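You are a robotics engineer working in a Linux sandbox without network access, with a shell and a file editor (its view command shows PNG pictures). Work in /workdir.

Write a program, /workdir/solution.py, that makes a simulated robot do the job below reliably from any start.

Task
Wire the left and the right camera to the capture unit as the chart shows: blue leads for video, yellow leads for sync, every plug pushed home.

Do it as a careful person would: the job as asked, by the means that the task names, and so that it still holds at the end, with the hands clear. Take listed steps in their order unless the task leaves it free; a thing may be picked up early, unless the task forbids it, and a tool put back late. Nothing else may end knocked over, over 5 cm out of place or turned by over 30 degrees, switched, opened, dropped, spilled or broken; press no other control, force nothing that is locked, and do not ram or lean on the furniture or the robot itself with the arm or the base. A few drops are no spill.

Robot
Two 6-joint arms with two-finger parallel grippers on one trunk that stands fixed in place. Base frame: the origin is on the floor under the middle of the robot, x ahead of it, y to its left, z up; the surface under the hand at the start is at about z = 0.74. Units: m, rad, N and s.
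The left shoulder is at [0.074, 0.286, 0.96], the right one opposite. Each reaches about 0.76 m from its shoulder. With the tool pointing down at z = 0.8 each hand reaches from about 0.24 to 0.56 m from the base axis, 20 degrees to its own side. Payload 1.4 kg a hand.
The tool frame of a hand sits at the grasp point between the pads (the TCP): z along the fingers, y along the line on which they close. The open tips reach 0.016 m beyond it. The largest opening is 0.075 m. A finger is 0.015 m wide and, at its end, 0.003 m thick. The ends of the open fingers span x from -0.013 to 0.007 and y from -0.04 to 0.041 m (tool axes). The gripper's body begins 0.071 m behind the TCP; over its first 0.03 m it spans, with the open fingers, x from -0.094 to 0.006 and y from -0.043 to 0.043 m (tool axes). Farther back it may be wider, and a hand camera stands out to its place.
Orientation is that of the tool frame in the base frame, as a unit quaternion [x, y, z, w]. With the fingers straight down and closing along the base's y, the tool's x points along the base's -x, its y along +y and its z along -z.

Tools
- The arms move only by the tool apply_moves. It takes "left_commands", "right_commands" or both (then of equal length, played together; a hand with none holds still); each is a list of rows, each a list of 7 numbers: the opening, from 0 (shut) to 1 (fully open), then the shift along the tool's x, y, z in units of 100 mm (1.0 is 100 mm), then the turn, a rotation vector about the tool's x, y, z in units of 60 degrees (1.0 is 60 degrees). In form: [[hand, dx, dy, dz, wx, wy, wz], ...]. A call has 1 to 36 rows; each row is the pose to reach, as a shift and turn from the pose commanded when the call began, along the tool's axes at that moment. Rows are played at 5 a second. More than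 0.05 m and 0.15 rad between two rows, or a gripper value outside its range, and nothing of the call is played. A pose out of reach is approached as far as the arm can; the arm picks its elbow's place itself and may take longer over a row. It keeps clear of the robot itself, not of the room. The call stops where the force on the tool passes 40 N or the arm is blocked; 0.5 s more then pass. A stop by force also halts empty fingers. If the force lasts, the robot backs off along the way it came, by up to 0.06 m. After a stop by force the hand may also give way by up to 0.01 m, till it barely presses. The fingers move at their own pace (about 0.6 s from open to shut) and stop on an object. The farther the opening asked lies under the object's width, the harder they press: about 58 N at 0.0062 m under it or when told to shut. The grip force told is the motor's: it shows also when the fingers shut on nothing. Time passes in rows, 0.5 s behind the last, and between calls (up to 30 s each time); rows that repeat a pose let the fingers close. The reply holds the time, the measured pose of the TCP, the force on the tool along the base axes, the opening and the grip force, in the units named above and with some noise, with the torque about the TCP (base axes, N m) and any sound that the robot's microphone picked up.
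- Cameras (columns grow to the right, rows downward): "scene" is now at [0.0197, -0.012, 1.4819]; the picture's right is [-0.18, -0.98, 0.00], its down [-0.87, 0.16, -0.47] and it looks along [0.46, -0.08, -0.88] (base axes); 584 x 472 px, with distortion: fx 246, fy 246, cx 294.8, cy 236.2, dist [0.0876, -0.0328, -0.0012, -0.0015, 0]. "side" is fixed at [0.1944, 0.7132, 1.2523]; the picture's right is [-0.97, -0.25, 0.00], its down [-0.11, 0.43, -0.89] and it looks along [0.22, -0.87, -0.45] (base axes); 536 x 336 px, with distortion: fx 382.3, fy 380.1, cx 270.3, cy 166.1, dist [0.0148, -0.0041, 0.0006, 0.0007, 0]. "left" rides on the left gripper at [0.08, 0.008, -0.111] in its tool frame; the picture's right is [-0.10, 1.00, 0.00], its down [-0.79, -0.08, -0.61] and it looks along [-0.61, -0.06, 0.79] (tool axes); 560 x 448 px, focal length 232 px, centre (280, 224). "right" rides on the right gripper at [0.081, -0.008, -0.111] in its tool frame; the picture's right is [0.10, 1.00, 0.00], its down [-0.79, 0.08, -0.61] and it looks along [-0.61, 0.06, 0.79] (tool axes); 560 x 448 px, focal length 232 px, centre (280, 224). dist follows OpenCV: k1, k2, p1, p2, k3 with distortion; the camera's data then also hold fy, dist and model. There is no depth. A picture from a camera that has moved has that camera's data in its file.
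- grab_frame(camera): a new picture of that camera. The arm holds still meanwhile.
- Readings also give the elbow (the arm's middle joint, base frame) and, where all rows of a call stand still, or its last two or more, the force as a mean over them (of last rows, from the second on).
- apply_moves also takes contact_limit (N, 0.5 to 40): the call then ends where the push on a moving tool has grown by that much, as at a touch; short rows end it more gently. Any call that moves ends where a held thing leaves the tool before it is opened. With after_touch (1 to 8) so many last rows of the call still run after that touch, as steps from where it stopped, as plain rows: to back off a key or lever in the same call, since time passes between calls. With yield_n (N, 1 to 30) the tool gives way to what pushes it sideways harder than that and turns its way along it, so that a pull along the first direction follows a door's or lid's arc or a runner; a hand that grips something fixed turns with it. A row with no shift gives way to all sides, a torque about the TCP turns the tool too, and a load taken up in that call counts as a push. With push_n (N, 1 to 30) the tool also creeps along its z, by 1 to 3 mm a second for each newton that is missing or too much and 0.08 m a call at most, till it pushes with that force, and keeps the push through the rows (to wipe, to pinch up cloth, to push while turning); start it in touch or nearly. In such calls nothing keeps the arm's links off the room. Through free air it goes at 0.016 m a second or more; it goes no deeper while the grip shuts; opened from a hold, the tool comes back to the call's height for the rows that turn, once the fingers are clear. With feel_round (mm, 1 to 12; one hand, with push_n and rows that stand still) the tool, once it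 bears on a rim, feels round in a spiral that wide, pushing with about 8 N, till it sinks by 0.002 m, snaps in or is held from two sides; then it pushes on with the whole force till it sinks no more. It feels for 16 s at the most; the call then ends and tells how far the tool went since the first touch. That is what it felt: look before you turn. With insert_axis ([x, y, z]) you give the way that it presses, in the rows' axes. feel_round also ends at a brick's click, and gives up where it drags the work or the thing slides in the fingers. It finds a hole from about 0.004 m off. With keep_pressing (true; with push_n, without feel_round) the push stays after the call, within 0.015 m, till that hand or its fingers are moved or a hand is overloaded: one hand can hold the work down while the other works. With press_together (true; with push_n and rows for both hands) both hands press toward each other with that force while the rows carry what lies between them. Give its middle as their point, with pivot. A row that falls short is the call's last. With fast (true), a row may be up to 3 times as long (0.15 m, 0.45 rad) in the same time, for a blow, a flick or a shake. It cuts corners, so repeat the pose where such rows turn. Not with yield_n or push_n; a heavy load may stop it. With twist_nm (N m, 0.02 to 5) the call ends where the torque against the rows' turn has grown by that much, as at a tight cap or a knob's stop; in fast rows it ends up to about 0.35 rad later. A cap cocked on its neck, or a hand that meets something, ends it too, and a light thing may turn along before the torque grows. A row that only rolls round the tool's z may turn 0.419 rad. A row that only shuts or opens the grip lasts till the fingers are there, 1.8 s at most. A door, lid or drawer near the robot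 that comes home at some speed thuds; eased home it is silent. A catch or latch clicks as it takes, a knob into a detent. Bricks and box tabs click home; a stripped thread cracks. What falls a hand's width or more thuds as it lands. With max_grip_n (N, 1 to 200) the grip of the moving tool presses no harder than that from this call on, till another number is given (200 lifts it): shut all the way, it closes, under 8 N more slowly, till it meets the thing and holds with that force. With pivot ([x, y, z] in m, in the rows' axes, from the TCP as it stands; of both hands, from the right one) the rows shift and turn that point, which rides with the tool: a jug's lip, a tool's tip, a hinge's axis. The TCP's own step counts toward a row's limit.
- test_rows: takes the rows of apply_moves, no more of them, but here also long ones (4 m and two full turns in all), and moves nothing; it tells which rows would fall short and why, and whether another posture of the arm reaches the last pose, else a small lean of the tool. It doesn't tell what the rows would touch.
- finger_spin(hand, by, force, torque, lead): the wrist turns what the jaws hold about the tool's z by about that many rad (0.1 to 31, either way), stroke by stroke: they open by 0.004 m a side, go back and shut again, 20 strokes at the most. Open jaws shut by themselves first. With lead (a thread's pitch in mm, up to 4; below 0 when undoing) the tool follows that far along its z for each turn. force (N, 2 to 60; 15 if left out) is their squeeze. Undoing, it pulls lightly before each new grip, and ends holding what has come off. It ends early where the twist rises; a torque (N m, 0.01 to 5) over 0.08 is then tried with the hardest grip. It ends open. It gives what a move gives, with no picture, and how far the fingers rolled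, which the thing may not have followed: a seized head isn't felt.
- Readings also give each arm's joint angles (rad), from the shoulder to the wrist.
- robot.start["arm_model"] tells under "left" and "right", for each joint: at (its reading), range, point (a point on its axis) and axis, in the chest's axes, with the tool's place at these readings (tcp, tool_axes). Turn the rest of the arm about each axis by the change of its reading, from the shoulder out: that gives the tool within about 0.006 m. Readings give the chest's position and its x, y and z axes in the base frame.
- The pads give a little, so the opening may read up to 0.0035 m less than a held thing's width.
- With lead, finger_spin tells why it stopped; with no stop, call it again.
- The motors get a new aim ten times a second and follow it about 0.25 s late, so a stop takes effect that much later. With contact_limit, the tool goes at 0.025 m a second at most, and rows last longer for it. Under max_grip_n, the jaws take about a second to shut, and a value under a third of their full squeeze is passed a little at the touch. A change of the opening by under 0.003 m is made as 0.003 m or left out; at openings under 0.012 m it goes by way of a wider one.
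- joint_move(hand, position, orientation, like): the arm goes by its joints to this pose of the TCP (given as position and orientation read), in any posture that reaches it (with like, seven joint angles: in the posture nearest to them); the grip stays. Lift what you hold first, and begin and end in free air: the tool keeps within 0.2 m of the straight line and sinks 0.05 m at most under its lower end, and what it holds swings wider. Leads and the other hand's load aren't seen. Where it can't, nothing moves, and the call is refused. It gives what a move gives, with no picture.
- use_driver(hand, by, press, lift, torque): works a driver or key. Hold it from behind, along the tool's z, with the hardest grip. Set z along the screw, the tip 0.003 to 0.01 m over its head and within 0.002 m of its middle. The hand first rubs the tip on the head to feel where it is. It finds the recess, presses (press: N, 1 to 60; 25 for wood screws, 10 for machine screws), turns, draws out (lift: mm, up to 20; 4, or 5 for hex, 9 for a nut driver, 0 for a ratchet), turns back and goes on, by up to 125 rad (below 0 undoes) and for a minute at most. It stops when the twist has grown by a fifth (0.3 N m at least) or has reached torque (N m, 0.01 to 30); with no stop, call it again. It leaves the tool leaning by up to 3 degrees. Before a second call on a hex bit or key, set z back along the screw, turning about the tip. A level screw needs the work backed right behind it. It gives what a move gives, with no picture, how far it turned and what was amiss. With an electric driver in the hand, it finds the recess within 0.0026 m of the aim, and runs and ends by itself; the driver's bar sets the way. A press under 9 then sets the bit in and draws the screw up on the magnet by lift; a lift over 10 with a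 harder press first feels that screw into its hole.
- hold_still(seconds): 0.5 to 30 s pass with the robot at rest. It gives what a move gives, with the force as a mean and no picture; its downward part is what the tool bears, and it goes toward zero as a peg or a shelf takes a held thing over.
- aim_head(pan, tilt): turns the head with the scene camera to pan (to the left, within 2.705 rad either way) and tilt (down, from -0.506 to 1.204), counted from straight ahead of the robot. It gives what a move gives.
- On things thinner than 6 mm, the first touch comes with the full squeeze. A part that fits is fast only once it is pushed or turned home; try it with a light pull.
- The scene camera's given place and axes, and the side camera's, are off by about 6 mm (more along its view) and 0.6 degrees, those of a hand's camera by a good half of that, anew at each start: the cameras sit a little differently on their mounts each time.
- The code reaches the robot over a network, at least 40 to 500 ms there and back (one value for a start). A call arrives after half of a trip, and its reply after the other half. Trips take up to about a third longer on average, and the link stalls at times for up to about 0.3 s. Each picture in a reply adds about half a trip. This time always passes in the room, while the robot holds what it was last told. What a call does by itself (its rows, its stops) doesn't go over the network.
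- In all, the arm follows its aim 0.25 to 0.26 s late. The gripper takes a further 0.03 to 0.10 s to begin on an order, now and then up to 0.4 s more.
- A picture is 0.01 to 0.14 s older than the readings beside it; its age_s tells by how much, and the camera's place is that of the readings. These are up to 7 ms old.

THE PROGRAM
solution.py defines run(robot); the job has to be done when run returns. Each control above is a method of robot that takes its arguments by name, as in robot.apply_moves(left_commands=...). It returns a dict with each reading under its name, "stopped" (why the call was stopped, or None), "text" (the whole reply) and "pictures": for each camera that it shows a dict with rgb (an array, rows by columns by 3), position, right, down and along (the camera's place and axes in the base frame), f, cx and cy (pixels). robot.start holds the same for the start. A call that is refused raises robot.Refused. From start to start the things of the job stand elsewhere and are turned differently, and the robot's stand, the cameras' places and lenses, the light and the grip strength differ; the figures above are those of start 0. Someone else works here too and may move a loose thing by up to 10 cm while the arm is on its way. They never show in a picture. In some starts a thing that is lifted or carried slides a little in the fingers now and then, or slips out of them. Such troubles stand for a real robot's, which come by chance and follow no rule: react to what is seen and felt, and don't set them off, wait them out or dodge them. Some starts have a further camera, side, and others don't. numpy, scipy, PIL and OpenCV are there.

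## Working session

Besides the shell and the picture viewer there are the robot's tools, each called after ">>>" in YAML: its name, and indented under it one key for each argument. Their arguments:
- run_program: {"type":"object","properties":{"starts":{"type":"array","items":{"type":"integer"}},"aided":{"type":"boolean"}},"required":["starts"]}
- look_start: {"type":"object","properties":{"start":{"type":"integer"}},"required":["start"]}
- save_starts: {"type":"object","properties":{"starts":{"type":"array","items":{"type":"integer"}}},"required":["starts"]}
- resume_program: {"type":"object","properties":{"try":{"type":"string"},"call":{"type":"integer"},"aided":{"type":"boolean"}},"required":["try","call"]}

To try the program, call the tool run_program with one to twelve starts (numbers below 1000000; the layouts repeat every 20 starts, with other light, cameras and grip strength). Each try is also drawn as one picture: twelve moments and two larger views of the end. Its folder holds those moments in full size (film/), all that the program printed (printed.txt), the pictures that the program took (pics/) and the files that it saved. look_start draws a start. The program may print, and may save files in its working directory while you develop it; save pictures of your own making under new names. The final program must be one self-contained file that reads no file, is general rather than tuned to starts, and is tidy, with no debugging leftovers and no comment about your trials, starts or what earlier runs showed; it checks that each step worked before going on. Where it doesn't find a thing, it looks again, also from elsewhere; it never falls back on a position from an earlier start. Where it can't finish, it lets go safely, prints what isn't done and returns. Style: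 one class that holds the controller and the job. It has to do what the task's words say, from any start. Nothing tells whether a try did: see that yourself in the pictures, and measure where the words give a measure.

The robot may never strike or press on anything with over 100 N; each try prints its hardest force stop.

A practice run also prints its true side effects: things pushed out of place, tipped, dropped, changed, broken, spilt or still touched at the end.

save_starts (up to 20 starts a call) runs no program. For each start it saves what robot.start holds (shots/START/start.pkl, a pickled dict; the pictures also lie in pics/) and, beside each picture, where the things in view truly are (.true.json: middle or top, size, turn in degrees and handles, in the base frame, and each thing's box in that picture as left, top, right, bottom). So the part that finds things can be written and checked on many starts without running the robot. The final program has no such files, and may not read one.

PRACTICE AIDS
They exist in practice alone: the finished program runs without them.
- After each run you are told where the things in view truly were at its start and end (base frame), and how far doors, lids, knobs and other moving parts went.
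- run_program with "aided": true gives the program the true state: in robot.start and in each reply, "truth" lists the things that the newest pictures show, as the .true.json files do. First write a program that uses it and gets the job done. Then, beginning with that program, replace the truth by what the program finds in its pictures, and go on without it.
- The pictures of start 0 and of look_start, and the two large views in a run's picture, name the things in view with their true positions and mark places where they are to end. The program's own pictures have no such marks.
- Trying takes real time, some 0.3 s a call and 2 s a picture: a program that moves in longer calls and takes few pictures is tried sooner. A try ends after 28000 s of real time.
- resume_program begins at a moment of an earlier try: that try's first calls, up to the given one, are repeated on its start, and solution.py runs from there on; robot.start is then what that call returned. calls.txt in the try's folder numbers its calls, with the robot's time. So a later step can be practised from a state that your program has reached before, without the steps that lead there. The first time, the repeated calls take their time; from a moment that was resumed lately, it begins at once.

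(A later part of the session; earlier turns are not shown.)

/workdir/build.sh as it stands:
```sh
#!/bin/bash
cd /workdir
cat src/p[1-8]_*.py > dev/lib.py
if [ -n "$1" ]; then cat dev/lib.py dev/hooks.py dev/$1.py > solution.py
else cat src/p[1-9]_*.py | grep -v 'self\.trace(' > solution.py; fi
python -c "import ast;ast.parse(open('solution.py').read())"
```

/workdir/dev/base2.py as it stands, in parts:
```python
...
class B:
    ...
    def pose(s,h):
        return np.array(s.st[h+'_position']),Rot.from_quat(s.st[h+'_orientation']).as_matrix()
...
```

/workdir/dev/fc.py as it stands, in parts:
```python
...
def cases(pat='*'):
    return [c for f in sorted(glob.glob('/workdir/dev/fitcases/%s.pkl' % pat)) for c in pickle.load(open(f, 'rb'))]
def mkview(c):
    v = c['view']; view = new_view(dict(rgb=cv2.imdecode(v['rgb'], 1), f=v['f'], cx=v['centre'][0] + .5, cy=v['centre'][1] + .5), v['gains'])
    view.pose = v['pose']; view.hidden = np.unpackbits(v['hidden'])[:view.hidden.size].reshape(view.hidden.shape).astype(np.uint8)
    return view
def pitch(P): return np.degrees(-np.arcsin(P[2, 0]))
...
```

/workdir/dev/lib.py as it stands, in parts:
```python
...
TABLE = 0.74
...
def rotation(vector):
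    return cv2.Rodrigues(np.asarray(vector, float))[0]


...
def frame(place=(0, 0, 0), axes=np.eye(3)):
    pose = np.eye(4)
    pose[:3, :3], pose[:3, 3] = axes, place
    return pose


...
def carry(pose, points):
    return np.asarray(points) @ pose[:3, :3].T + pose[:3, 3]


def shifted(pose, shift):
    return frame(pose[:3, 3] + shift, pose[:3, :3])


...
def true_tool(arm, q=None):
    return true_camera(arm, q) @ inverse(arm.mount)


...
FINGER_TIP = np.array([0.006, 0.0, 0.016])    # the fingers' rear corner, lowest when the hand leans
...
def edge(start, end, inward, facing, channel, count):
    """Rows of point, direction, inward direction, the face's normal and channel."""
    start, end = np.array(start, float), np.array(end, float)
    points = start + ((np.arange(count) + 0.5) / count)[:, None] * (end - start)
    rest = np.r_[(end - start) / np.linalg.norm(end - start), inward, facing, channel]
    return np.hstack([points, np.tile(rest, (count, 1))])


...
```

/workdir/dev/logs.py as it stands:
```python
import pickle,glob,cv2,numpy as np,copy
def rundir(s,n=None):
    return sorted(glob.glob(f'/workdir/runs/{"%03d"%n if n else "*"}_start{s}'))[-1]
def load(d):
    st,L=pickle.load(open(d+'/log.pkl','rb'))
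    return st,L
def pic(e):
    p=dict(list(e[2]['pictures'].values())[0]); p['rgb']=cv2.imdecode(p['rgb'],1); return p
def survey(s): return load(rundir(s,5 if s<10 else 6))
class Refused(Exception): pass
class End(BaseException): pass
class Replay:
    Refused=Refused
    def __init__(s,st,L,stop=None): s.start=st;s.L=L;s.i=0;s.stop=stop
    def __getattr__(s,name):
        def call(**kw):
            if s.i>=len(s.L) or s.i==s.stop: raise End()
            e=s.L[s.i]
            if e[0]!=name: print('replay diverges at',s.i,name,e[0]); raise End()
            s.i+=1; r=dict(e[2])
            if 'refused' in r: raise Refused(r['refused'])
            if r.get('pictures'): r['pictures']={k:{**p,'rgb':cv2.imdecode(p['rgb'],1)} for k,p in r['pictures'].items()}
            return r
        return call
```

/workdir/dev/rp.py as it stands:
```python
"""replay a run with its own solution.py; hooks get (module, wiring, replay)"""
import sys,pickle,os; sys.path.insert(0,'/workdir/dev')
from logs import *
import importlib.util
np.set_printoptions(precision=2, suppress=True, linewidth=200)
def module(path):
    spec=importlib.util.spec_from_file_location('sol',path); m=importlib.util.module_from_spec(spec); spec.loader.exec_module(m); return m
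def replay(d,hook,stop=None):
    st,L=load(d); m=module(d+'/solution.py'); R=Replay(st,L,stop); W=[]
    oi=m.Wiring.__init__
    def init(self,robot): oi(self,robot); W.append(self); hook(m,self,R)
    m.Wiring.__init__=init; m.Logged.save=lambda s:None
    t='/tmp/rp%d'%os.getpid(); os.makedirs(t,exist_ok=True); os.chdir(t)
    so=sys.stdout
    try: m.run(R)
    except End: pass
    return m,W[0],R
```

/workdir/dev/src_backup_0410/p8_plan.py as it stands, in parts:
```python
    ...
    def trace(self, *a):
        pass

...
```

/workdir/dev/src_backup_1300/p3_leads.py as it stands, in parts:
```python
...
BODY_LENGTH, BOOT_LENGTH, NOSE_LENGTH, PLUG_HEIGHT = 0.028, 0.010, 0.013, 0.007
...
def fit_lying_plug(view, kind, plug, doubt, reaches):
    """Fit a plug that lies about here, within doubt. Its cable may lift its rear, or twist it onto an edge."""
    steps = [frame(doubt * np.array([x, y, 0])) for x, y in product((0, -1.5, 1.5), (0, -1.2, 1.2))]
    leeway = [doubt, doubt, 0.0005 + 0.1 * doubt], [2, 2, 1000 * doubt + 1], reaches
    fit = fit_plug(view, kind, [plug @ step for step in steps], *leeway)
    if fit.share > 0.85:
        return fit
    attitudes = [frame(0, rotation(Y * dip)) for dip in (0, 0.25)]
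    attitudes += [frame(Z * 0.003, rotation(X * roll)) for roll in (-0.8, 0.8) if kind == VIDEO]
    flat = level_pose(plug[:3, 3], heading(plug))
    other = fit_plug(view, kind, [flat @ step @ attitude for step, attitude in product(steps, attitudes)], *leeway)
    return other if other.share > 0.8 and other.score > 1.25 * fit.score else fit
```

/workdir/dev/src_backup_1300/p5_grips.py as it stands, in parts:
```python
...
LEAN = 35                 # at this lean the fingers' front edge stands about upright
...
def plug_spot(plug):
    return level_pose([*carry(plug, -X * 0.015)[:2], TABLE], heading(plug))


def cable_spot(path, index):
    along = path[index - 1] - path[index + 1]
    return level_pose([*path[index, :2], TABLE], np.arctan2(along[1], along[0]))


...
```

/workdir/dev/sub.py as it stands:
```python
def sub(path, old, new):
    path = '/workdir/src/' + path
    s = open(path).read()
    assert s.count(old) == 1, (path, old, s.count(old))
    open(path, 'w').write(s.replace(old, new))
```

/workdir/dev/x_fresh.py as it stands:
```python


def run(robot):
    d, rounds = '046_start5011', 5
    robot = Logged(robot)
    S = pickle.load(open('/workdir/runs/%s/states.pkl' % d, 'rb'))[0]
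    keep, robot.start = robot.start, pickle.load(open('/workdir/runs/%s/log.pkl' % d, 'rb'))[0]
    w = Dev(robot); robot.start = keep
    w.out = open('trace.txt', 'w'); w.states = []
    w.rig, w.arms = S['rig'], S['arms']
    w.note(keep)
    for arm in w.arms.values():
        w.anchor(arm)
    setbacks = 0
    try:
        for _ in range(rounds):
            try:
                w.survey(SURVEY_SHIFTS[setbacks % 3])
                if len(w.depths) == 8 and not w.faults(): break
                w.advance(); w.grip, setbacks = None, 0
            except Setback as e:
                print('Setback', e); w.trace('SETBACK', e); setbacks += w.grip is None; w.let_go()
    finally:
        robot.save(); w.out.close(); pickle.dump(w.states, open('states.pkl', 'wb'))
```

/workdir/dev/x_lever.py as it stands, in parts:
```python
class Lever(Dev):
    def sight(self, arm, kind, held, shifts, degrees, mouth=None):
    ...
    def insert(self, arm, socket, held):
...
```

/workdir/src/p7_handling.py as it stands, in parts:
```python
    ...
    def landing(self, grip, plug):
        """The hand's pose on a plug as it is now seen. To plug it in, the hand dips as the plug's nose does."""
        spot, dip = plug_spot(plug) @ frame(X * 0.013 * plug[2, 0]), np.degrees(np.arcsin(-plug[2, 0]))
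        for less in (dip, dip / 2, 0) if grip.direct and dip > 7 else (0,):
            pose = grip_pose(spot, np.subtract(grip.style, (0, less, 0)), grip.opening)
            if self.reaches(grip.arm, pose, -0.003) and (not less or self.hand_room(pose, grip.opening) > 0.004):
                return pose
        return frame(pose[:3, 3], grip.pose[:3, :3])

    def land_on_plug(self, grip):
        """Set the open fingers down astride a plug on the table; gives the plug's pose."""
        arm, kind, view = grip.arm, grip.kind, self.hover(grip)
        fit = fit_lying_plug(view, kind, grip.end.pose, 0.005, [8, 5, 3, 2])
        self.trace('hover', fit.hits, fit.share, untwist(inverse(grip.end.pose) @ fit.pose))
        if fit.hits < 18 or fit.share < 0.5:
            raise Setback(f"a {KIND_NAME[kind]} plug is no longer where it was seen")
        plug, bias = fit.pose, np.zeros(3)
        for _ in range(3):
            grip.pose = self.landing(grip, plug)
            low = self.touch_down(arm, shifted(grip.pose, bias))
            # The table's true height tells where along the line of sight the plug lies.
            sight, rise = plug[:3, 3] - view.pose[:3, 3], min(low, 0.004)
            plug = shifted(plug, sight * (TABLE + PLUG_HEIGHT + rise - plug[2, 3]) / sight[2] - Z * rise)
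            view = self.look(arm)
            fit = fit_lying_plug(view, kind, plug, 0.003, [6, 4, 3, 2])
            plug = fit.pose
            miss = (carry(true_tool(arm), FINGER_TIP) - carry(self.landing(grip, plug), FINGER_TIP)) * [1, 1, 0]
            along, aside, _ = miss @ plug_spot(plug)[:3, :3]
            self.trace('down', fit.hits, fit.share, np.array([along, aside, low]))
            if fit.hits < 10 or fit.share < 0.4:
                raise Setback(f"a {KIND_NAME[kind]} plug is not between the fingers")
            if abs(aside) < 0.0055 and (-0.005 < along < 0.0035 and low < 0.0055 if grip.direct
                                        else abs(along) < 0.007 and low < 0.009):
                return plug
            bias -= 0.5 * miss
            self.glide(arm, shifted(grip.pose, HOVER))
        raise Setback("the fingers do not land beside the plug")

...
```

```bash
cd /workdir && python - <<'E'
import pickle
s,log=pickle.load(open('runs/048_start5011/log.pkl','rb'))
for i,(n,kw,r) in enumerate(log):
    if r.get('truth') and n=='grab_frame':
        for t in r['truth']:
            if t['name']=='video plug' and -0.12<t['centre'][1]<0.05 and t['centre'][0]>0.3: print(i+1,t['centre'],t['yaw'],t['tilt'],t['foot_top_z'])
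E
sed -n 56,70p src/p5_grips.py; sed -n 1,28p src/p5_grips.py; sed -n 95,131p src/p3_leads.py; grep -h "PLUG IN\|hover\|^[0-9]* held" runs/0[34]*/trace.txt 2>/dev/null | wc -l
```

```text
4 [0.416, -0.032, 0.751] -46.0 104 [0.738, 0.764]
6 [0.416, -0.032, 0.751] -46.0 104 [0.738, 0.764]
8 [0.416, -0.032, 0.751] -46.0 104 [0.738, 0.764]
10 [0.416, -0.032, 0.751] -46.0 104 [0.738, 0.764]
14 [0.416, -0.032, 0.751] -46.0 104 [0.738, 0.764]
17 [0.416, -0.032, 0.751] -46.0 104 [0.738, 0.764]
20 [0.416, -0.032, 0.751] -46.0 104 [0.738, 0.764]
23 [0.416, -0.032, 0.751] -46.0 104 [0.738, 0.764]
26 [0.408, -0.086, 0.809] -90.0 93 [0.801, 0.817]
34 [0.408, -0.029, 0.75] -49.0 100 [0.738, 0.761]
36 [0.408, -0.029, 0.75] -49.0 100 [0.738, 0.761]
38 [0.408, -0.029, 0.75] -49.0 100 [0.738, 0.761]
40 [0.408, -0.029, 0.75] -49.0 100 [0.738, 0.761]
44 [0.408, -0.029, 0.75] -49.0 100 [0.738, 0.761]
46 [0.408, -0.029, 0.75] -49.0 100 [0.738, 0.761]
49 [0.419, -0.081, 0.807] -90.0 95 [0.798, 0.816]
57 [0.403, -0.026, 0.75] -58.0 100 [0.738, 0.761]
59 [0.403, -0.026, 0.75] -58.0 100 [0.738, 0.761]
61 [0.403, -0.026, 0.75] -58.0 100 [0.738, 0.761]
63 [0.403, -0.026, 0.75] -58.0 100 [0.738, 0.761]
67 [0.403, -0.026, 0.75] -58.0 100 [0.738, 0.761]
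70 [0.403, -0.026, 0.75] -58.0 100 [0.738, 0.761]
79 [0.402, 0.006, 0.749] -52.0 100 [0.738, 0.761]
81 [0.402, 0.006, 0.749] -52.0 100 [0.738, 0.761]
83 [0.402, 0.006, 0.749] -52.0 100 [0.738, 0.761]
85 [0.402, 0.006, 0.749] -52.0 100 [0.738, 0.761]
89 [0.402, 0.006, 0.749] -52.0 100 [0.738, 0.761]
91 [0.402, 0.006, 0.749] -52.0 100 [0.738, 0.761]
94 [0.412, -0.081, 0.801] -89.0 91 [0.794, 0.809]
97 [0.459, -0.086, 0.812] -91.0 88 [0.804, 0.82]
100 [0.447, -0.084, 0.798] -90.0 90 [0.791, 0.806]
108 [0.402, 0.011, 0.75] -49.0 100 [0.738, 0.761]
110 [0.402, 0.011, 0.75] -49.0 100 [0.738, 0.761]
112 [0.402, 0.011, 0.75] -49.0 100 [0.738, 0.761]
114 [0.402, 0.011, 0.75] -49.0 100 [0.738, 0.761]
118 [0.402, 0.011, 0.75] -49.0 100 [0.738, 0.761]
120 [0.402, 0.011, 0.75] -49.0 100 [0.738, 0.761]
123 [0.402, 0.011, 0.75] -49.0 100 [0.738, 0.761]
126 [0.41, -0.083, 0.808] -89.0 90 [0.8, 0.815]
    fingers = [(x, side * (opening / 2 + np.interp(-z, -FINGER_BACK[:, 2], FINGER_BACK[:, 1])), z)
               for z in np.linspace(0.016, -0.062, 14) for side in (1, -1)
               for x in np.linspace(np.polyval(FRONT_SLANT, z), 0.006, 8)]
    body = [(x, y, -0.071) for x in np.linspace(-0.094, 0.006, 7) for y in np.linspace(-0.043, 0.043, 7)]
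    return np.vstack([fingers, body, box_corners([[0.06, -0.028, -0.13], [0.10, 0.028, -0.095]])])


def trunk_room(arm, q):
    """How far the hand is from the place where the robot stops it short of its own body."""
    outmost = np.vstack([box_corners([[-0.094, -0.043, -0.071], [0.006, 0.043, -0.071]]),
                         [[0.006, 0.018, 0.016], [0.006, -0.018, 0.016], arm.mount[:3, 3]]])
    return carry(forward(arm, q)[0], outmost)[:, 0].min() - 0.191


def lead_points(lead):


# ---------------------------------------------------------------- grips
# A grip is taken on a spot: a level frame on the table under a plug or a cable, with x along the lead.
# Its style is the hand's turn from the spot, its lean forward and its tilt sideways, in degrees.

LEAN = 35                 # at this lean the fingers' front edge stands about upright
PLUG_IN_STYLES = [(turn, LEAN, 0) for turn in (0, 10, -10, 20, -20)]
CARRY_STYLES = list(product((0, 180, 15, -15, 165, -165), (LEAN, 10), (0, 10, -10, 18, -18)))
HOVER = Z * 0.035
FRONT_SLANT = np.polyfit(FINGER_FRONT[:, 2], FINGER_FRONT[:, 0], 1)     # a finger widens all the way to its root
GRIPPED_WIDTH = {VIDEO: 0.0152, SYNC: 0.0124}
# How a held plug's pose differs from that of its outline, whose far edge is blurred and in shadow.
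OUTLINE_OFFSET = {VIDEO: twist([0, 0, -0.0002, 0, -0.014, 0]), SYNC: twist([0, 0, -0.0005, 0, 0.011, 0])}
EDGEWISE_WIDTH = 0.0131   # of a video plug that lies on its side
SOCKETS = [(device, hand, kind) for kind in (VIDEO, SYNC) for hand in HANDS for device in ("camera", "unit")]


def socket_name(socket):
    device, hand, kind = socket
    return f"the {hand} {KIND_NAME[kind]} socket of the {device}"


def partner(socket):
    """The socket that the chart joins to this one."""
    return ("unit" if socket[0] == "camera" else "camera", *socket[1:])


    body = PLUG_BODY[kind]

    def outline(pose):
        uv = project(view, carry(pose, body))
        hull = cv2.convexHull(uv.astype(np.float32), returnPoints=False).ravel()
        hull = np.r_[hull, hull[0]]
        sides = np.diff(uv[hull], axis=0)
        lengths = np.r_[0, np.cumsum(np.linalg.norm(sides, axis=1))]
        along = np.linspace(0, lengths[-1], int(np.clip(lengths[-1] / 1.5, 24, 90)), endpoint=False)
        points = np.column_stack([np.interp(along, lengths, body[hull, k]) for k in range(3)])
        normals = sides[np.searchsorted(lengths, along, "right") - 1][:, ::-1] * [-1, 1]
        normals /= np.linalg.norm(normals, axis=1)[:, None]
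        faces_camera = pose[:3, 0] @ pose[:3, 3] < 0
        covers = [cv2.convexHull(project(view, carry(pose, part)).astype(np.float32))
                  for part in (PLUG_TAIL, PLUG_NOSE)[:1 + faces_camera]]
        free = np.array([all(cv2.pointPolygonTest(cover, spot, True) < -1.0 for cover in covers)
                         for spot in project(view, carry(pose, points)).tolist()])
        return points[free], normals[free], np.full(free.sum(), kind)
    return outline


def fit_plug(view, kind, guesses, shifts, degrees, reaches, trust=1.25):
    """The plug's outline fitted to the picture from these guesses; the first counts for more, by a factor."""
    covariance = np.diag(np.r_[shifts, np.radians(degrees)] ** 2)
    outline, tint = plug_outline(view, kind), view.rgb @ CHANNELS[kind]
    fits = [fit_outline(view, outline, inverse(view.pose) @ guess, covariance, reaches) for guess in guesses]
    for fit in fits:
        fit.score = 0.0
        if fit.hits > 8:
            points, normals, _ = outline(fit.pose)
            uv = project(view, carry(fit.pose, points))[None]
            contrast = sample(tint, uv + 1.5 * normals) - sample(tint, uv - 1.5 * normals)
            fit.score = fit.share * np.clip(contrast / 5, 0, 1).mean() ** 3
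        fit.pose = view.pose @ fit.pose
    return max(fits, key=lambda fit: fit.score * (trust if fit is fits[0] else 1))


1009
```

```bash
cd /workdir && cat dev/fc.py; cat dev/dumpfits.py; ls runs/*/fits.pkl 2>/dev/null | wc -l; ls runs/*/log.pkl | wc -l; ls runs/*/log.pkl | cut -d/ -f2 | cut -c1-3 | uniq -c | tr '\n' ' '; nproc; grep -n "PLUG_BODY\b.*=\|PLUG_TAIL.*=\|PLUG_NOSE.*=\|BODY_LENGTH.*=\|NOSE_LENGTH.*=\|PLUG_HEIGHT.*=" -A1 src/p[1-4]*.py | head -20
```

```text
import pickle, glob
from lib import *
np.set_printoptions(precision=2, suppress=True, linewidth=220)
def cases(pat='*'):
    return [c for f in sorted(glob.glob('/workdir/dev/fitcases/%s.pkl' % pat)) for c in pickle.load(open(f, 'rb'))]
def mkview(c):
    v = c['view']; view = new_view(dict(rgb=cv2.imdecode(v['rgb'], 1), f=v['f'], cx=v['centre'][0] + .5, cy=v['centre'][1] + .5), v['gains'])
    view.pose = v['pose']; view.hidden = np.unpackbits(v['hidden'])[:view.hidden.size].reshape(view.hidden.shape).astype(np.uint8)
    return view
def pitch(P): return np.degrees(-np.arcsin(P[2, 0]))
def overlay(c, view, poses, half=35, k=6):
    ctr = pixels(view, carry(poses[0], [-0.014, 0, 0])); x0, y0 = np.clip(ctr - half, 0, view.size - 2 * half).astype(int)
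    im = cv2.resize(np.clip(view.rgb * 1.3, 0, 255).astype(np.uint8)[y0:y0 + 2 * half, x0:x0 + 2 * half, ::-1], None, fx=k, fy=k, interpolation=cv2.INTER_CUBIC)
    for P, col in zip(poses, ((0, 0, 255), (0, 255, 0), (255, 255, 255))):
        uv = (pixels(view, carry(P, PLUG_BODY[c['kind']])) - [x0, y0] + 0.5) * k
        cv2.polylines(im, [cv2.convexHull(uv.astype(np.int32))], True, col, 1)
    return im
"""dumpfits.py RUN starts -> /workdir/dev/fitcases/RUN_START.pkl"""
from rp import *
os.makedirs('/workdir/dev/fitcases', exist_ok=True)
n = int(sys.argv[1])
for s in map(int, sys.argv[2].split(',')):
    d = rundir(s, n); out = []
    def hook(m, w, R):
        S = pickle.load(open(d + '/states.pkl', 'rb')); it = iter([e['leads'] for e in S for _ in (0, 1)])
        m.find_leads = lambda views, tint, kind, seated: [L for L in next(it) if L.kind == kind]
        def truth(kind, place):
            r = R.L[R.i - 1][2]
            T = [t for t in r.get('truth', []) if m.KIND_NAME[kind] + ' plug' in t['name']]
            return min(T, key=lambda t: np.linalg.norm(place - t['centre'])) if T else None
        def pack(view):
            return dict(rgb=cv2.imencode('.png', np.asarray(pic(R.L[R.i - 1])['rgb']))[1], f=view.f, centre=view.centre, pose=view.pose.copy(), hidden=np.packbits(view.hidden > 0), gains=w.grip.arm.gains)
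        o = m.fit_lying_plug
        def flp(view, kind, plug, doubt, *a):
            f = o(view, kind, plug, doubt, *a)
            out.append(dict(what='hover' if doubt > 0.004 else 'down', s=s, c=R.i, view=pack(view), kind=kind, plug=plug.copy(), args=(doubt, *a), truth=truth(kind, plug[:3, 3]), fit=f.pose.copy(), hits=f.hits, share=f.share, style=w.grip.style, direct=w.grip.direct, tool=m.true_tool(w.grip.arm)))
            return f
        m.fit_lying_plug = flp
        o2 = m.fit_plug
        def fp(view, kind, guesses, shifts, degrees, reaches, **kw):
            f = o2(view, kind, guesses, shifts, degrees, reaches, **kw)
            if len(guesses) == 15:
                out.append(dict(what='held', s=s, c=R.i, view=pack(view), kind=kind, plug=guesses[0].copy(), args=(shifts, degrees, reaches), truth=truth(kind, guesses[0][:3, 3]), fit=f.pose.copy(), hits=f.hits, share=f.share, tool=m.true_tool(w.grip.arm)))
            return f
        m.fit_plug = fp
    m, w, R = replay(d, hook)
    pickle.dump(out, open('/workdir/dev/fitcases/%03d_%02d.pkl' % (n, s), 'wb')); print(s, len(out), R.i, len(R.L))
0
139
      1 002       1 003       1 004      10 005      10 006       2 007       3 008       4 011       4 013       4 014       6 015       1 017       1 018       1 019       1 020       1 021       1 022       1 023      11 024       1 025      12 026       1 027      10 028      12 029      12 033      12 034       1 037       8 038       1 039       1 043       1 044       1 046       1 047       1 048 2
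src/p3_leads.py:6:BODY_LENGTH, BOOT_LENGTH, NOSE_LENGTH, PLUG_HEIGHT = 0.028, 0.010, 0.013, 0.007
src/p3_leads.py-7-MAP_CORNER, MAP_STEP, MAP_SHAPE = np.array([0.12, -0.62]), 0.002, (280, 620)
--
src/p3_leads.py:87:PLUG_BODY = {VIDEO: rounded_box([[-BODY_LENGTH, -0.0079, -0.0068], [0, 0.0079, 0.0068]], 0.0015),
src/p3_leads.py-88-             SYNC: np.vstack([ring(0, 0.0067, 32), ring(-BODY_LENGTH, 0.0067, 32)])}
src/p3_leads.py:89:PLUG_TAIL = np.vstack([ring(-BODY_LENGTH, 0.0048), ring(-BODY_LENGTH - BOOT_LENGTH, 0.004), ring(-0.06, 0.005)])
src/p3_leads.py:90:PLUG_NOSE = box_corners([[0, -0.006, -0.004], [NOSE_LENGTH, 0.006, 0.004]])
src/p3_leads.py-91-
```

```bash
cd /workdir/dev && ls fitcases | cut -c1-3 | uniq -c | tr '\n' ' '; cat rp.py; cat > t60.py <<'E'
from fc import *
C=[c for c in cases('*') if c['what'] in('hover','down') and c['truth']]
print(len(C))
for what in ('hover','down'):
    D=[c for c in C if c['what']==what]
    flat=[c for c in D if abs(c['truth']['tilt']-90)<=2 and c['share']>.5]
    p=np.array([pitch(c['fit']) for c in flat])
    print(what,len(D),len(flat),p.mean(),p.std(),np.percentile(p,[0,1,5,50,95,99,100]))
    for c in D:
        if abs(c['truth']['tilt']-90)>2: print('  ',c['s'],c['c'],c['kind'],c['truth']['tilt'],c['truth']['centre'][2],round(pitch(c['fit']),1),round(c['share'],2),c['direct'])
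E
python t60.py
```

```text
     11 024      12 026       1 037 """replay a run with its own solution.py; hooks get (module, wiring, replay)"""
import sys,pickle,os; sys.path.insert(0,'/workdir/dev')
from logs import *
import importlib.util
np.set_printoptions(precision=2, suppress=True, linewidth=200)
def module(path):
    spec=importlib.util.spec_from_file_location('sol',path); m=importlib.util.module_from_spec(spec); spec.loader.exec_module(m); return m
def replay(d,hook,stop=None):
    st,L=load(d); m=module(d+'/solution.py'); R=Replay(st,L,stop); W=[]
    oi=m.Wiring.__init__
    def init(self,robot): oi(self,robot); W.append(self); hook(m,self,R)
    m.Wiring.__init__=init; m.Logged.save=lambda s:None
    t='/tmp/rp%d'%os.getpid(); os.makedirs(t,exist_ok=True); os.chdir(t)
    so=sys.stdout
    try: m.run(R)
    except End: pass
    return m,W[0],R
644
hover 300 262 1.3340678810626878 1.4168042820053974 [-4.08 -1.02 -0.27  1.27  2.94  4.   12.89]
   4 82 0 87 0.748 3.0 1.0 True
   4 339 1 77 0.75 -0.9 0.55 True
   4 365 1 77 0.749 10.8 0.83 True
   4 438 1 77 0.749 2.8 0.7 False
   4 460 1 77 0.75 -1.1 0.56 True
   4 491 1 76 0.75 -0.2 0.54 True
   4 525 1 75 0.75 -1.3 0.58 False
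   4 546 1 76 0.75 -0.0 0.62 True
   6 289 1 74 0.75 -0.1 0.55 True
   6 313 1 73 0.75 3.4 0.46 True
   6 330 1 73 0.75 3.7 0.92 False
   6 346 1 73 0.75 -0.6 0.46 True
   6 362 1 73 0.75 -0.0 0.45 False
   6 379 1 73 0.75 0.1 0.48 True
   6 395 1 73 0.75 2.0 1.0 False
   6 419 1 73 0.75 3.7 0.51 True
   6 464 1 73 0.75 1.9 0.51 False
   6 487 1 70 0.751 -0.6 0.58 True
   6 512 1 71 0.75 3.9 0.52 True
   6 539 1 72 0.75 -0.9 0.49 False
   6 554 1 72 0.75 -0.5 0.54 True
   6 572 1 72 0.75 3.6 0.75 False
   6 609 1 74 0.75 0.9 0.52 True
   11 251 1 82 0.749 1.0 0.67 False
   11 272 1 81 0.749 2.2 0.72 True
   12 60 0 87 0.748 3.3 0.83 False
   12 247 1 75 0.75 1.3 0.59 True
   12 290 1 76 0.75 7.9 0.7 True
   12 316 1 80 0.749 6.8 0.85 True
   16 237 1 86 0.748 5.2 1.0 True
   21 80 0 87 0.748 3.4 0.97 True
   23 226 1 78 0.749 9.2 0.81 True
   23 335 0 78 0.749 8.7 0.91 True
   24 484 0 78 0.75 6.1 0.84 True
   25 116 0 87 0.748 2.6 0.98 True
   26 279 1 74 0.75 17.6 0.94 True
   29 252 1 86 0.748 3.7 0.9 True
   30 213 0 87 0.748 3.7 1.0 True
down 344 292 1.3435224986114742 1.846960913323648 [-4.76 -3.01 -1.29  1.24  4.26  7.56 11.79]
   4 85 0 87 0.748 3.4 1.0 True
   4 341 1 77 0.75 1.9 0.65 True
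   4 344 1 77 0.75 1.4 0.53 True
   4 367 1 77 0.749 11.9 0.88 True
   4 441 1 77 0.749 11.2 0.81 False
   4 462 1 77 0.75 0.2 0.67 True
   4 465 1 77 0.75 0.5 0.59 True
   4 493 1 76 0.75 8.3 0.76 True
   4 527 1 75 0.75 -0.1 0.67 False
   4 548 1 76 0.75 6.5 0.79 True
   6 291 1 74 0.75 0.9 0.49 True
   6 398 1 73 0.75 3.6 0.96 False
   6 422 1 73 0.75 3.3 0.5 True
   6 466 1 73 0.75 11.2 0.79 False
   6 490 1 70 0.751 -2.1 0.62 True
   6 515 1 71 0.75 0.6 0.41 True
   6 518 1 71 0.75 -1.5 0.49 True
   6 556 1 72 0.75 -1.0 0.37 True
   6 611 1 74 0.75 -0.4 0.51 True
   9 295 1 87 0.748 2.3 0.95 True
   9 335 1 94 0.748 0.1 0.87 False
   11 253 1 86 0.748 4.1 0.81 False
   11 274 1 81 0.749 6.3 0.95 True
   11 277 1 81 0.749 8.4 0.98 True
   11 280 1 81 0.749 8.5 1.0 True
   12 62 0 87 0.748 5.8 0.8 False
   12 65 0 87 0.748 5.6 0.72 False
   12 249 1 75 0.75 3.4 0.61 True
   12 252 1 75 0.75 13.5 0.97 True
   12 255 1 75 0.75 15.5 1.0 True
   12 292 1 76 0.75 13.7 1.0 True
   12 295 1 76 0.75 13.9 1.0 True
   12 319 1 80 0.749 9.8 0.93 True
   15 139 1 86 0.748 1.3 0.95 False
   16 239 1 86 0.748 5.1 1.0 True
   21 84 0 87 0.748 3.6 0.98 True
   22 470 0 95 0.748 3.9 0.64 False
   23 228 1 78 0.749 12.0 1.0 True
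   23 261 0 97 0.751 2.2 0.78 False
   23 337 0 78 0.749 9.7 0.86 True
   23 340 0 78 0.749 10.1 0.88 True
   24 486 0 78 0.75 11.1 0.68 True
   24 489 0 78 0.75 11.1 0.81 True
   25 118 0 87 0.748 4.2 0.95 True
   26 281 1 74 0.75 17.7 1.0 True
   26 284 1 74 0.75 16.7 1.0 True
   29 254 1 86 0.748 3.4 0.95 True
   29 282 1 94 0.748 10.1 0.9 False
   30 216 0 87 0.748 3.4 1.0 True
   30 251 1 93 0.748 -1.3 0.97 False
```

```bash
cd /workdir/dev && cat > t61.py <<'E'
import pickle,glob,collections
for f in sorted(glob.glob('/workdir/runs/0[2-4]*/log.pkl')):
    try: s,log=pickle.load(open(f,'rb'))
    except Exception as e: continue
    up=collections.Counter()
    for i,(n,kw,r) in enumerate(log):
        if n=='grab_frame':
            for t in r.get('truth') or []:
                if 'plug' in t['name'] and t['tilt']>96 and t['foot_top_z'][0]<0.742 and r['left_grip_width']>0.018 and r['right_grip_width']>0.018: up[(t['name'],t['tilt'],t['centre'][2],t['foot_top_z'][1])]+=1
    if up: print(f.split('/')[3],dict(up.most_common(4)))
E
time python t61.py; (python dumpfits.py 48 5011; python dumpfits.py 46 5011) 2>&1 | tail; ls -d ../runs/03[348]* | cut -d/ -f3 | tr '\n' ' '
```

```text
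Setback the plug has slid in the fingers
Setback the plug has slid in the fingers
Setback the plug has slid in the fingers
Setback the plug has slid in the fingers
5011 18 132 132
Setback: the fingers did not close on the plug as they should
seated 8 surveys 15
5011 53 436 436
033_start52 033_start53 033_start54 033_start55 033_start56 033_start57 033_start58 033_start59 033_start60 033_start61 033_start62 033_start63 034_start64 034_start65 034_start66 034_start67 034_start68 034_start69 034_start70 034_start71 034_start77 034_start79 034_start89 034_start97 038_start2016 038_start3000 038_start3002 038_start3003 038_start3009 038_start3011 038_start3012 038_start3019 Traceback (most recent call last):
  File "/workdir/dev/t61.py", line 9, in <module>
    if 'plug' in t['name'] and t['tilt']>96 and t['foot_top_z'][0]<0.742 and r['left_grip_width']>0.018 and r['right_grip_width']>0.018: up[(t['name'],t['tilt'],t['centre'][2],t['foot_top_z'][1])]+=1
                                                                             ~^^^^^^^^^^^^^^^^^^^
KeyError: 'left_grip_width'

real	0m0.499s
user	0m0.341s
sys	0m0.159s
```

```bash
cd /workdir/dev && sed -i "s/ and r\['left_grip_width'\]>0.018 and r\['right_grip_width'\]>0.018/ and r.get('left_grip_width',1)>0.018 and r.get('right_grip_width',1)>0.018/" t61.py && time python t61.py; (python dumpfits.py 38 3000,3002,3003,3009,3011,3012,3019 > /tmp/d1.txt 2>&1 &  python dumpfits.py 34 64,65,66,67,68,69,70,71 > /tmp/d2.txt 2>&1; wait); grep -v "Setback\|seated" /tmp/d1.txt /tmp/d2.txt
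```

```text
024_start12 {('sync plug', 98, 0.749, 0.76): 1}
026_start23 {('video plug', 97, 0.751, 0.763): 1}
028_start32 {('sync plug', 97, 0.749, 0.759): 1}
034_start79 {('sync plug', 98, 0.749, 0.762): 1}
048_start5011 {('video plug', 100, 0.75, 0.761): 19, ('video plug', 104, 0.751, 0.764): 8, ('video plug', 100, 0.749, 0.761): 6}
/tmp/d1.txt:Not done: the left video socket of the camera is not wired as the chart shows
/tmp/d1.txt:Not done: the left video socket of the unit is not wired as the chart shows
/tmp/d1.txt:Not done: the right video socket of the camera is not wired as the chart shows
/tmp/d1.txt:Not done: the right video socket of the unit is not wired as the chart shows
/tmp/d1.txt:Not done: the left sync socket of the camera is not wired as the chart shows
/tmp/d1.txt:Not done: the left sync socket of the unit is not wired as the chart shows
/tmp/d1.txt:Not done: the right sync socket of the camera is not wired as the chart shows
/tmp/d1.txt:Not done: the right sync socket of the unit is not wired as the chart shows
/tmp/d1.txt:3000 0 484 484
/tmp/d1.txt:Not done: the left video socket of the camera is not wired as the chart shows
/tmp/d1.txt:Not done: the left video socket of the unit is not wired as the chart shows
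/tmp/d1.txt:Not done: the right video socket of the camera is not wired as the chart shows
/tmp/d1.txt:Not done: the right video socket of the unit is not wired as the chart shows
/tmp/d1.txt:Not done: the left sync socket of the camera is not wired as the chart shows
/tmp/d1.txt:Not done: the left sync socket of the unit is not wired as the chart shows
/tmp/d1.txt:Not done: the right sync socket of the camera is not wired as the chart shows
/tmp/d1.txt:Not done: the right sync socket of the unit is not wired as the chart shows
/tmp/d1.txt:3002 0 486 486
/tmp/d1.txt:Not done: the left video socket of the camera is not wired as the chart shows
/tmp/d1.txt:Not done: the left video socket of the unit is not wired as the chart shows
/tmp/d1.txt:Not done: the right video socket of the camera is not wired as the chart shows
/tmp/d1.txt:Not done: the right video socket of the unit is not wired as the chart shows
/tmp/d1.txt:Not done: the left sync socket of the camera is not wired as the chart shows
/tmp/d1.txt:Not done: the left sync socket of the unit is not wired as the chart shows
/tmp/d1.txt:Not done: the right sync socket of the camera is not wired as the chart shows
/tmp/d1.txt:Not done: the right sync socket of the unit is not wired as the chart shows
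/tmp/d1.txt:3003 0 482 482
/tmp/d1.txt:Not done: the left video socket of the camera is not wired as the chart shows
/tmp/d1.txt:Not done: the left video socket of the unit is not wired as the chart shows
/tmp/d1.txt:Not done: the right video socket of the camera is not wired as the chart shows
/tmp/d1.txt:Not done: the right video socket of the unit is not wired as the chart shows
/tmp/d1.txt:Not done: the left sync socket of the camera is not wired as the chart shows
/tmp/d1.txt:Not done: the left sync socket of the unit is not wired as the chart shows
/tmp/d1.txt:Not done: the right sync socket of the camera is not wired as the chart shows
/tmp/d1.txt:Not done: the right sync socket of the unit is not wired as the chart shows
/tmp/d1.txt:3009 0 482 482
/tmp/d1.txt:Not done: the left video socket of the camera is not wired as the chart shows
/tmp/d1.txt:Not done: the left video socket of the unit is not wired as the chart shows
/tmp/d1.txt:Not done: the right video socket of the camera is not wired as the chart shows
/tmp/d1.txt:Not done: the right video socket of the unit is not wired as the chart shows
/tmp/d1.txt:Not done: the left sync socket of the camera is not wired as the chart shows
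/tmp/d1.txt:Not done: the left sync socket of the unit is not wired as the chart shows
/tmp/d1.txt:Not done: the right sync socket of the camera is not wired as the chart shows
/tmp/d1.txt:Not done: the right sync socket of the unit is not wired as the chart shows
/tmp/d1.txt:3011 0 482 482
/tmp/d1.txt:Not done: the left video socket of the camera is not wired as the chart shows
/tmp/d1.txt:Not done: the left video socket of the unit is not wired as the chart shows
/tmp/d1.txt:Not done: the right video socket of the camera is not wired as the chart shows
/tmp/d1.txt:Not done: the right video socket of the unit is not wired as the chart shows
/tmp/d1.txt:Not done: the left sync socket of the camera is not wired as the chart shows
/tmp/d1.txt:Not done: the left sync socket of the unit is not wired as the chart shows
/tmp/d1.txt:Not done: the right sync socket of the camera is not wired as the chart shows
/tmp/d1.txt:Not done: the right sync socket of the unit is not wired as the chart shows
/tmp/d1.txt:3012 0 484 484
/tmp/d1.txt:Not done: the left video socket of the camera is not wired as the chart shows
/tmp/d1.txt:Not done: the left video socket of the unit is not wired as the chart shows
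/tmp/d1.txt:Not done: the right video socket of the camera is not wired as the chart shows
/tmp/d1.txt:Not done: the right video socket of the unit is not wired as the chart shows
/tmp/d1.txt:Not done: the left sync socket of the camera is not wired as the chart shows
/tmp/d1.txt:Not done: the left sync socket of the unit is not wired as the chart shows
/tmp/d1.txt:Not done: the right sync socket of the camera is not wired as the chart shows
/tmp/d1.txt:Not done: the right sync socket of the unit is not wired as the chart shows
/tmp/d1.txt:3019 0 484 484
/tmp/d2.txt:64 36 287 287
/tmp/d2.txt:65 35 272 272
/tmp/d2.txt:66 44 341 341
/tmp/d2.txt:67 46 350 350
/tmp/d2.txt:68 35 306 306
/tmp/d2.txt:69 38 328 328
/tmp/d2.txt:70 34 331 331
/tmp/d2.txt:71 52 439 439
real	0m5.930s
user	0m3.488s
sys	0m2.166s
```

```bash
cd /workdir && cp -r src /tmp/src_d && cp -r src dev/src_d && python - <<'E'
import sys; sys.path.insert(0,'dev')
from sub import sub
sub('src/p3_leads.py','''"""Fit a plug that lies about here, within doubt. Its cable may lift its rear, or twist it onto an edge."""''','''"""Fit a plug that lies about here, within doubt. Its cable may lift either end, or twist it onto an edge."""''')
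sub('src/p3_leads.py','''    attitudes = [frame(0, rotation(Y * dip)) for dip in (0, 0.25)]
''','''    attitudes = [frame(Z * BODY_LENGTH * max(-dip, 0), rotation(Y * dip)) for dip in (0, 0.25, -0.2)]
''')
E
./build.sh x_fresh; cd dev; cat > t62.py <<'E'
from fc import *
import sys, multiprocessing as mp
C=[c for c in cases('*') if c['what'] in('hover','down') and c['truth']]
def f(c):
    v=mkview(c); fit=fit_lying_plug(v,c['kind'],c['plug'],*c['args'])
    t=c['truth']
    return c['what'],c['s'],c['c'],c['kind'],t['tilt'],pitch(c['fit']),c['share'],pitch(fit.pose),fit.share,(carry(fit.pose,-X*.0125)-t['centre'])*1000,(carry(c['fit'],-X*.0125)-t['centre'])*1000
with mp.Pool(2) as p: R=p.map(f,C,8)
pickle.dump(R,open('/tmp/t62.pkl','wb'))
print(len(R))
for r in R:
    if r[7]<-4.5 or r[4]>95: print(*[np.round(x,2) if not isinstance(x,str) else x for x in r])
E
time python t62.py
```

```text
866
down 7 253 0 90 -4.76 0.8 -4.76 0.8 [-17.99  21.57  -1.58] [-17.99  21.57  -1.58]
down 23 261 0 97 2.19 0.78 2.19 0.78 [14.46 -4.73 -2.92] [14.46 -4.73 -2.92]
hover 5011 14 0 104 -8.16 0.73 -8.16 0.73 [ 8.65  1.1  -2.55] [ 8.65  1.1  -2.55]
down 5011 17 0 104 -9.51 0.64 -9.51 0.64 [14.08  7.99 -4.42] [14.08  7.99 -4.42]
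down 5011 20 0 104 -10.32 0.59 -10.32 0.59 [11.36  4.97 -4.08] [11.36  4.97 -4.08]
down 5011 23 0 104 -11.06 0.54 -11.06 0.54 [12.49  6.41 -4.76] [12.49  6.41 -4.76]
hover 5011 44 0 100 -4.32 0.89 -4.32 0.89 [ 7.39 -4.32 -3.22] [ 7.39 -4.32 -3.22]
down 5011 46 0 100 -7.98 0.76 -7.98 0.76 [ 8.59 -4.36 -3.46] [ 8.59 -4.36 -3.46]
hover 5011 67 0 100 -7.15 0.88 -7.15 0.88 [13.9  -0.53 -1.65] [13.9  -0.53 -1.65]
down 5011 70 0 100 -9.87 0.67 -9.87 0.67 [15.38  0.48 -4.07] [15.38  0.48 -4.07]
hover 5011 89 0 100 -3.62 0.85 -3.62 0.85 [13.64 -1.09  0.48] [13.64 -1.09  0.48]
down 5011 91 0 100 -8.24 0.88 -8.24 0.88 [13.11 -1.69 -2.46] [13.11 -1.69 -2.46]
hover 5011 118 0 100 -5.8 0.87 -5.8 0.87 [12.87 -0.95 -1.49] [12.87 -0.95 -1.49]
down 5011 120 0 100 -8.92 0.78 -8.92 0.78 [14.42  1.21 -3.47] [14.42  1.21 -3.47]
down 5011 123 0 100 -10.0 0.6 -10.0 0.6 [14.91  0.64 -3.64] [14.91  0.64 -3.64]Traceback (most recent call last):
  File "<stdin>", line 3, in <module>
  File "/workdir/dev/sub.py", line 3, in sub
    s = open(path).read()
        ~~~~^^^^^^
FileNotFoundError: [Errno 2] No such file or directory: '/workdir/src/src/p3_leads.py'

real	0m40.349s
user	1m14.998s
sys	0m3.058s
```

```bash
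cd /workdir && cp /tmp/t62.pkl /tmp/t62_base.pkl && python - <<'E'
import sys; sys.path.insert(0,'dev')
from sub import sub
sub('p3_leads.py','''"""Fit a plug that lies about here, within doubt. Its cable may lift its rear, or twist it onto an edge."""''','''"""Fit a plug that lies about here, within doubt. Its cable may lift either end, or twist it onto an edge."""''')
sub('p3_leads.py','''    attitudes = [frame(0, rotation(Y * dip)) for dip in (0, 0.25)]
''','''    attitudes = [frame(Z * BODY_LENGTH * max(-dip, 0), rotation(Y * dip)) for dip in (0, 0.25, -0.2)]
''')
E
./build.sh x_fresh; cd dev; time python t62.py; python - <<'E'
import pickle, numpy as np
A=pickle.load(open('/tmp/t62_base.pkl','rb'));B=pickle.load(open('/tmp/t62.pkl','rb'))
print('changed',sum(abs(a[7]-b[7])>1e-6 for a,b in zip(A,B)))
E
```

```text
866
hover 6 572 1 72 3.61 0.75 -6.72 1.0 [ 10.42 -10.96   2.22] [  8.62 -18.85   0.57]
down 7 253 0 90 -4.76 0.8 -4.76 0.8 [-17.99  21.57  -1.58] [-17.99  21.57  -1.58]
down 23 261 0 97 2.19 0.78 2.19 0.78 [14.46 -4.73 -2.92] [14.46 -4.73 -2.92]
hover 31 286 1 88 1.03 0.61 -10.04 0.88 [ 8.04 -0.79  3.21] [ 8.58 -7.39  1.34]
hover 5011 14 0 104 -8.16 0.73 -8.16 0.73 [ 8.65  1.1  -2.55] [ 8.65  1.1  -2.55]
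down 5011 17 0 104 -9.51 0.64 -9.51 0.64 [14.08  7.99 -4.42] [14.08  7.99 -4.42]
down 5011 20 0 104 -10.32 0.59 -10.32 0.59 [11.36  4.97 -4.08] [11.36  4.97 -4.08]
down 5011 23 0 104 -11.06 0.54 -11.06 0.54 [12.49  6.41 -4.76] [12.49  6.41 -4.76]
hover 5011 44 0 100 -4.32 0.89 -4.32 0.89 [ 7.39 -4.32 -3.22] [ 7.39 -4.32 -3.22]
down 5011 46 0 100 -7.98 0.76 -7.98 0.76 [ 8.59 -4.36 -3.46] [ 8.59 -4.36 -3.46]
hover 5011 67 0 100 -7.15 0.88 -7.15 0.88 [13.9  -0.53 -1.65] [13.9  -0.53 -1.65]
down 5011 70 0 100 -9.87 0.67 -9.87 0.67 [15.38  0.48 -4.07] [15.38  0.48 -4.07]
hover 5011 89 0 100 -3.62 0.85 -3.62 0.85 [13.64 -1.09  0.48] [13.64 -1.09  0.48]
down 5011 91 0 100 -8.24 0.88 -8.24 0.88 [13.11 -1.69 -2.46] [13.11 -1.69 -2.46]
hover 5011 118 0 100 -5.8 0.87 -5.8 0.87 [12.87 -0.95 -1.49] [12.87 -0.95 -1.49]
down 5011 120 0 100 -8.92 0.78 -8.92 0.78 [14.42  1.21 -3.47] [14.42  1.21 -3.47]
down 5011 123 0 100 -10.0 0.6 -10.0 0.6 [14.91  0.64 -3.64] [14.91  0.64 -3.64]
changed 2
real	0m44.545s
user	1m25.024s
sys	0m1.895s
```

```bash
cd /workdir && cp dev/src_d/p3_leads.py src/p3_leads.py && python - <<'E'
import sys; sys.path.insert(0,'dev')
from sub import sub
sub('p7_handling.py','''        """The hand's pose on a plug as it is now seen. To plug it in, the hand dips as the plug's nose does."""
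        spot, dip = plug_spot(plug) @ frame(X * 0.013 * plug[2, 0]), np.degrees(np.arcsin(-plug[2, 0]))
        for less in (dip, dip / 2, 0) if grip.direct and dip > 7 else (0,):
''','''        """The hand's pose on a plug as it is now seen. To plug it in, the hand leans as the plug does."""
        spot, dip = plug_spot(plug) @ frame(X * 0.013 * plug[2, 0]), max(slope(plug), LEAN - MOST_LEAN)
        for less in (dip, dip / 2, 0) if grip.direct and dip else (0,):
''')
sub('p7_handling.py','''            plug = shifted(plug, sight * (TABLE + PLUG_HEIGHT + rise - plug[2, 3]) / sight[2] - Z * rise)
''','''            height = TABLE + PLUG_HEIGHT + BODY_LENGTH * np.radians(max(-slope(plug), 0))
            plug = shifted(plug, sight * (height + rise - plug[2, 3]) / sight[2] - Z * rise)
''')
sub('p7_handling.py','''            plug = fit.pose
            miss = (carry(true_tool(arm), FINGER_TIP) - carry(self.landing(grip, plug), FINGER_TIP)) * [1, 1, 0]
            along, aside, _ = miss @ plug_spot(plug)[:3, :3]
            self.trace('down', fit.hits, fit.share, np.array([along, aside, low]))
''','''            plug, wanted = fit.pose, self.landing(grip, fit.pose)
            miss = (carry(true_tool(arm), FINGER_TIP) - carry(wanted, FINGER_TIP)) * [1, 1, 0]
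            along, aside, _ = miss @ plug_spot(plug)[:3, :3]
            too_upright = slope(plug) < 0 and wanted[2, 2] - grip.pose[2, 2] > 0.04
            self.trace('down', fit.hits, fit.share, np.array([along, aside, low]), slope(plug), too_upright)
''')
sub('p7_handling.py','''            if abs(aside) < 0.0055 and (-0.005 < along < 0.0035 and low < 0.0055 if grip.direct
                                        else abs(along) < 0.007 and low < 0.009):
''','''            if abs(aside) < 0.0055 and (-0.005 < along < 0.0035 and low < 0.0055 and not too_upright if grip.direct
                                        else abs(along) < 0.007 and low < 0.009):
''')
sub('p5_grips.py','''PLUG_IN_STYLES =''','''MOST_LEAN = 43            # and at this one the camera still clears the table
PLUG_IN_STYLES =''')
sub('p5_grips.py','''def cable_spot(path, index):''','''def slope(plug):
    """By how many degrees a lying plug's nose points down; zero where that is too little to tell."""
    dip = np.degrees(np.arcsin(-plug[2, 0]))
    return 0.0 if -5 < dip < 7 else dip


def cable_spot(path, index):''')
E
./build.sh x_fresh; sed -i "s/'046_start5011', 5/'046_start5011', 2/" dev/x_fresh.py; ./build.sh x_fresh
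```

```text
(no output)
```

>>> resume_program:
  try: "045_start5011"
  call: 165
  aided: true

```text
start 5011: the program ran to its end; ended at 489 s after 50 calls; force stops 0; side effects: none; picture: runs/049_start5011/film.png
truly, at the start (base frame, m): video lead middle [0.233, -0.178, 0.743]; video plug middle [0.223, 0.07, 0.747], turned 2.0 degrees; video plug middle [0.244, -0.426, 0.747], turned -178.0 degrees; sync lead middle [0.393, -0.031, 0.743]; sync plug middle [0.418, 0.228, 0.747], turned 1.0 degrees; sync plug middle [0.369, -0.292, 0.747], turned 175.0 degrees; video lead middle [0.426, -0.183, 0.743]; video plug middle [0.477, 0.059, 0.747], turned -8.0 degrees; video plug middle [0.362, -0.421, 0.747], turned 169.0 degrees; sync lead middle [0.391, -0.036, 0.745]; sync plug middle [0.357, 0.222, 0.747], turned 3.0 degrees; sync plug middle [0.438, -0.293, 0.748], turned -171.0 degrees
truly, at the end (base frame, m): video lead middle [0.233, -0.178, 0.743]; video plug middle [0.223, 0.07, 0.747], turned 2.0 degrees; video plug middle [0.244, -0.426, 0.747], turned -178.0 degrees; sync lead middle [0.333, -0.039, 0.756]; sync plug middle [0.473, 0.112, 0.8], turned -89.0 degrees; sync plug middle [0.357, -0.276, 0.747], turned -152.0 degrees; video lead middle [0.336, -0.217, 0.758]; video plug middle [0.41, -0.036, 0.75], turned -53.0 degrees; video plug middle [0.472, -0.332, 0.8], turned -90.0 degrees; sync lead middle [0.302, -0.065, 0.745]; sync plug middle [0.353, 0.18, 0.747], turned -26.0 degrees; sync plug middle [0.387, -0.287, 0.748], turned -134.0 degrees; wiring chart middle [0.736, -0.154, 0.873], turned -94.0 degrees
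Setback the fingers do not land beside the plug
Setback the plug has slid in the fingers
```

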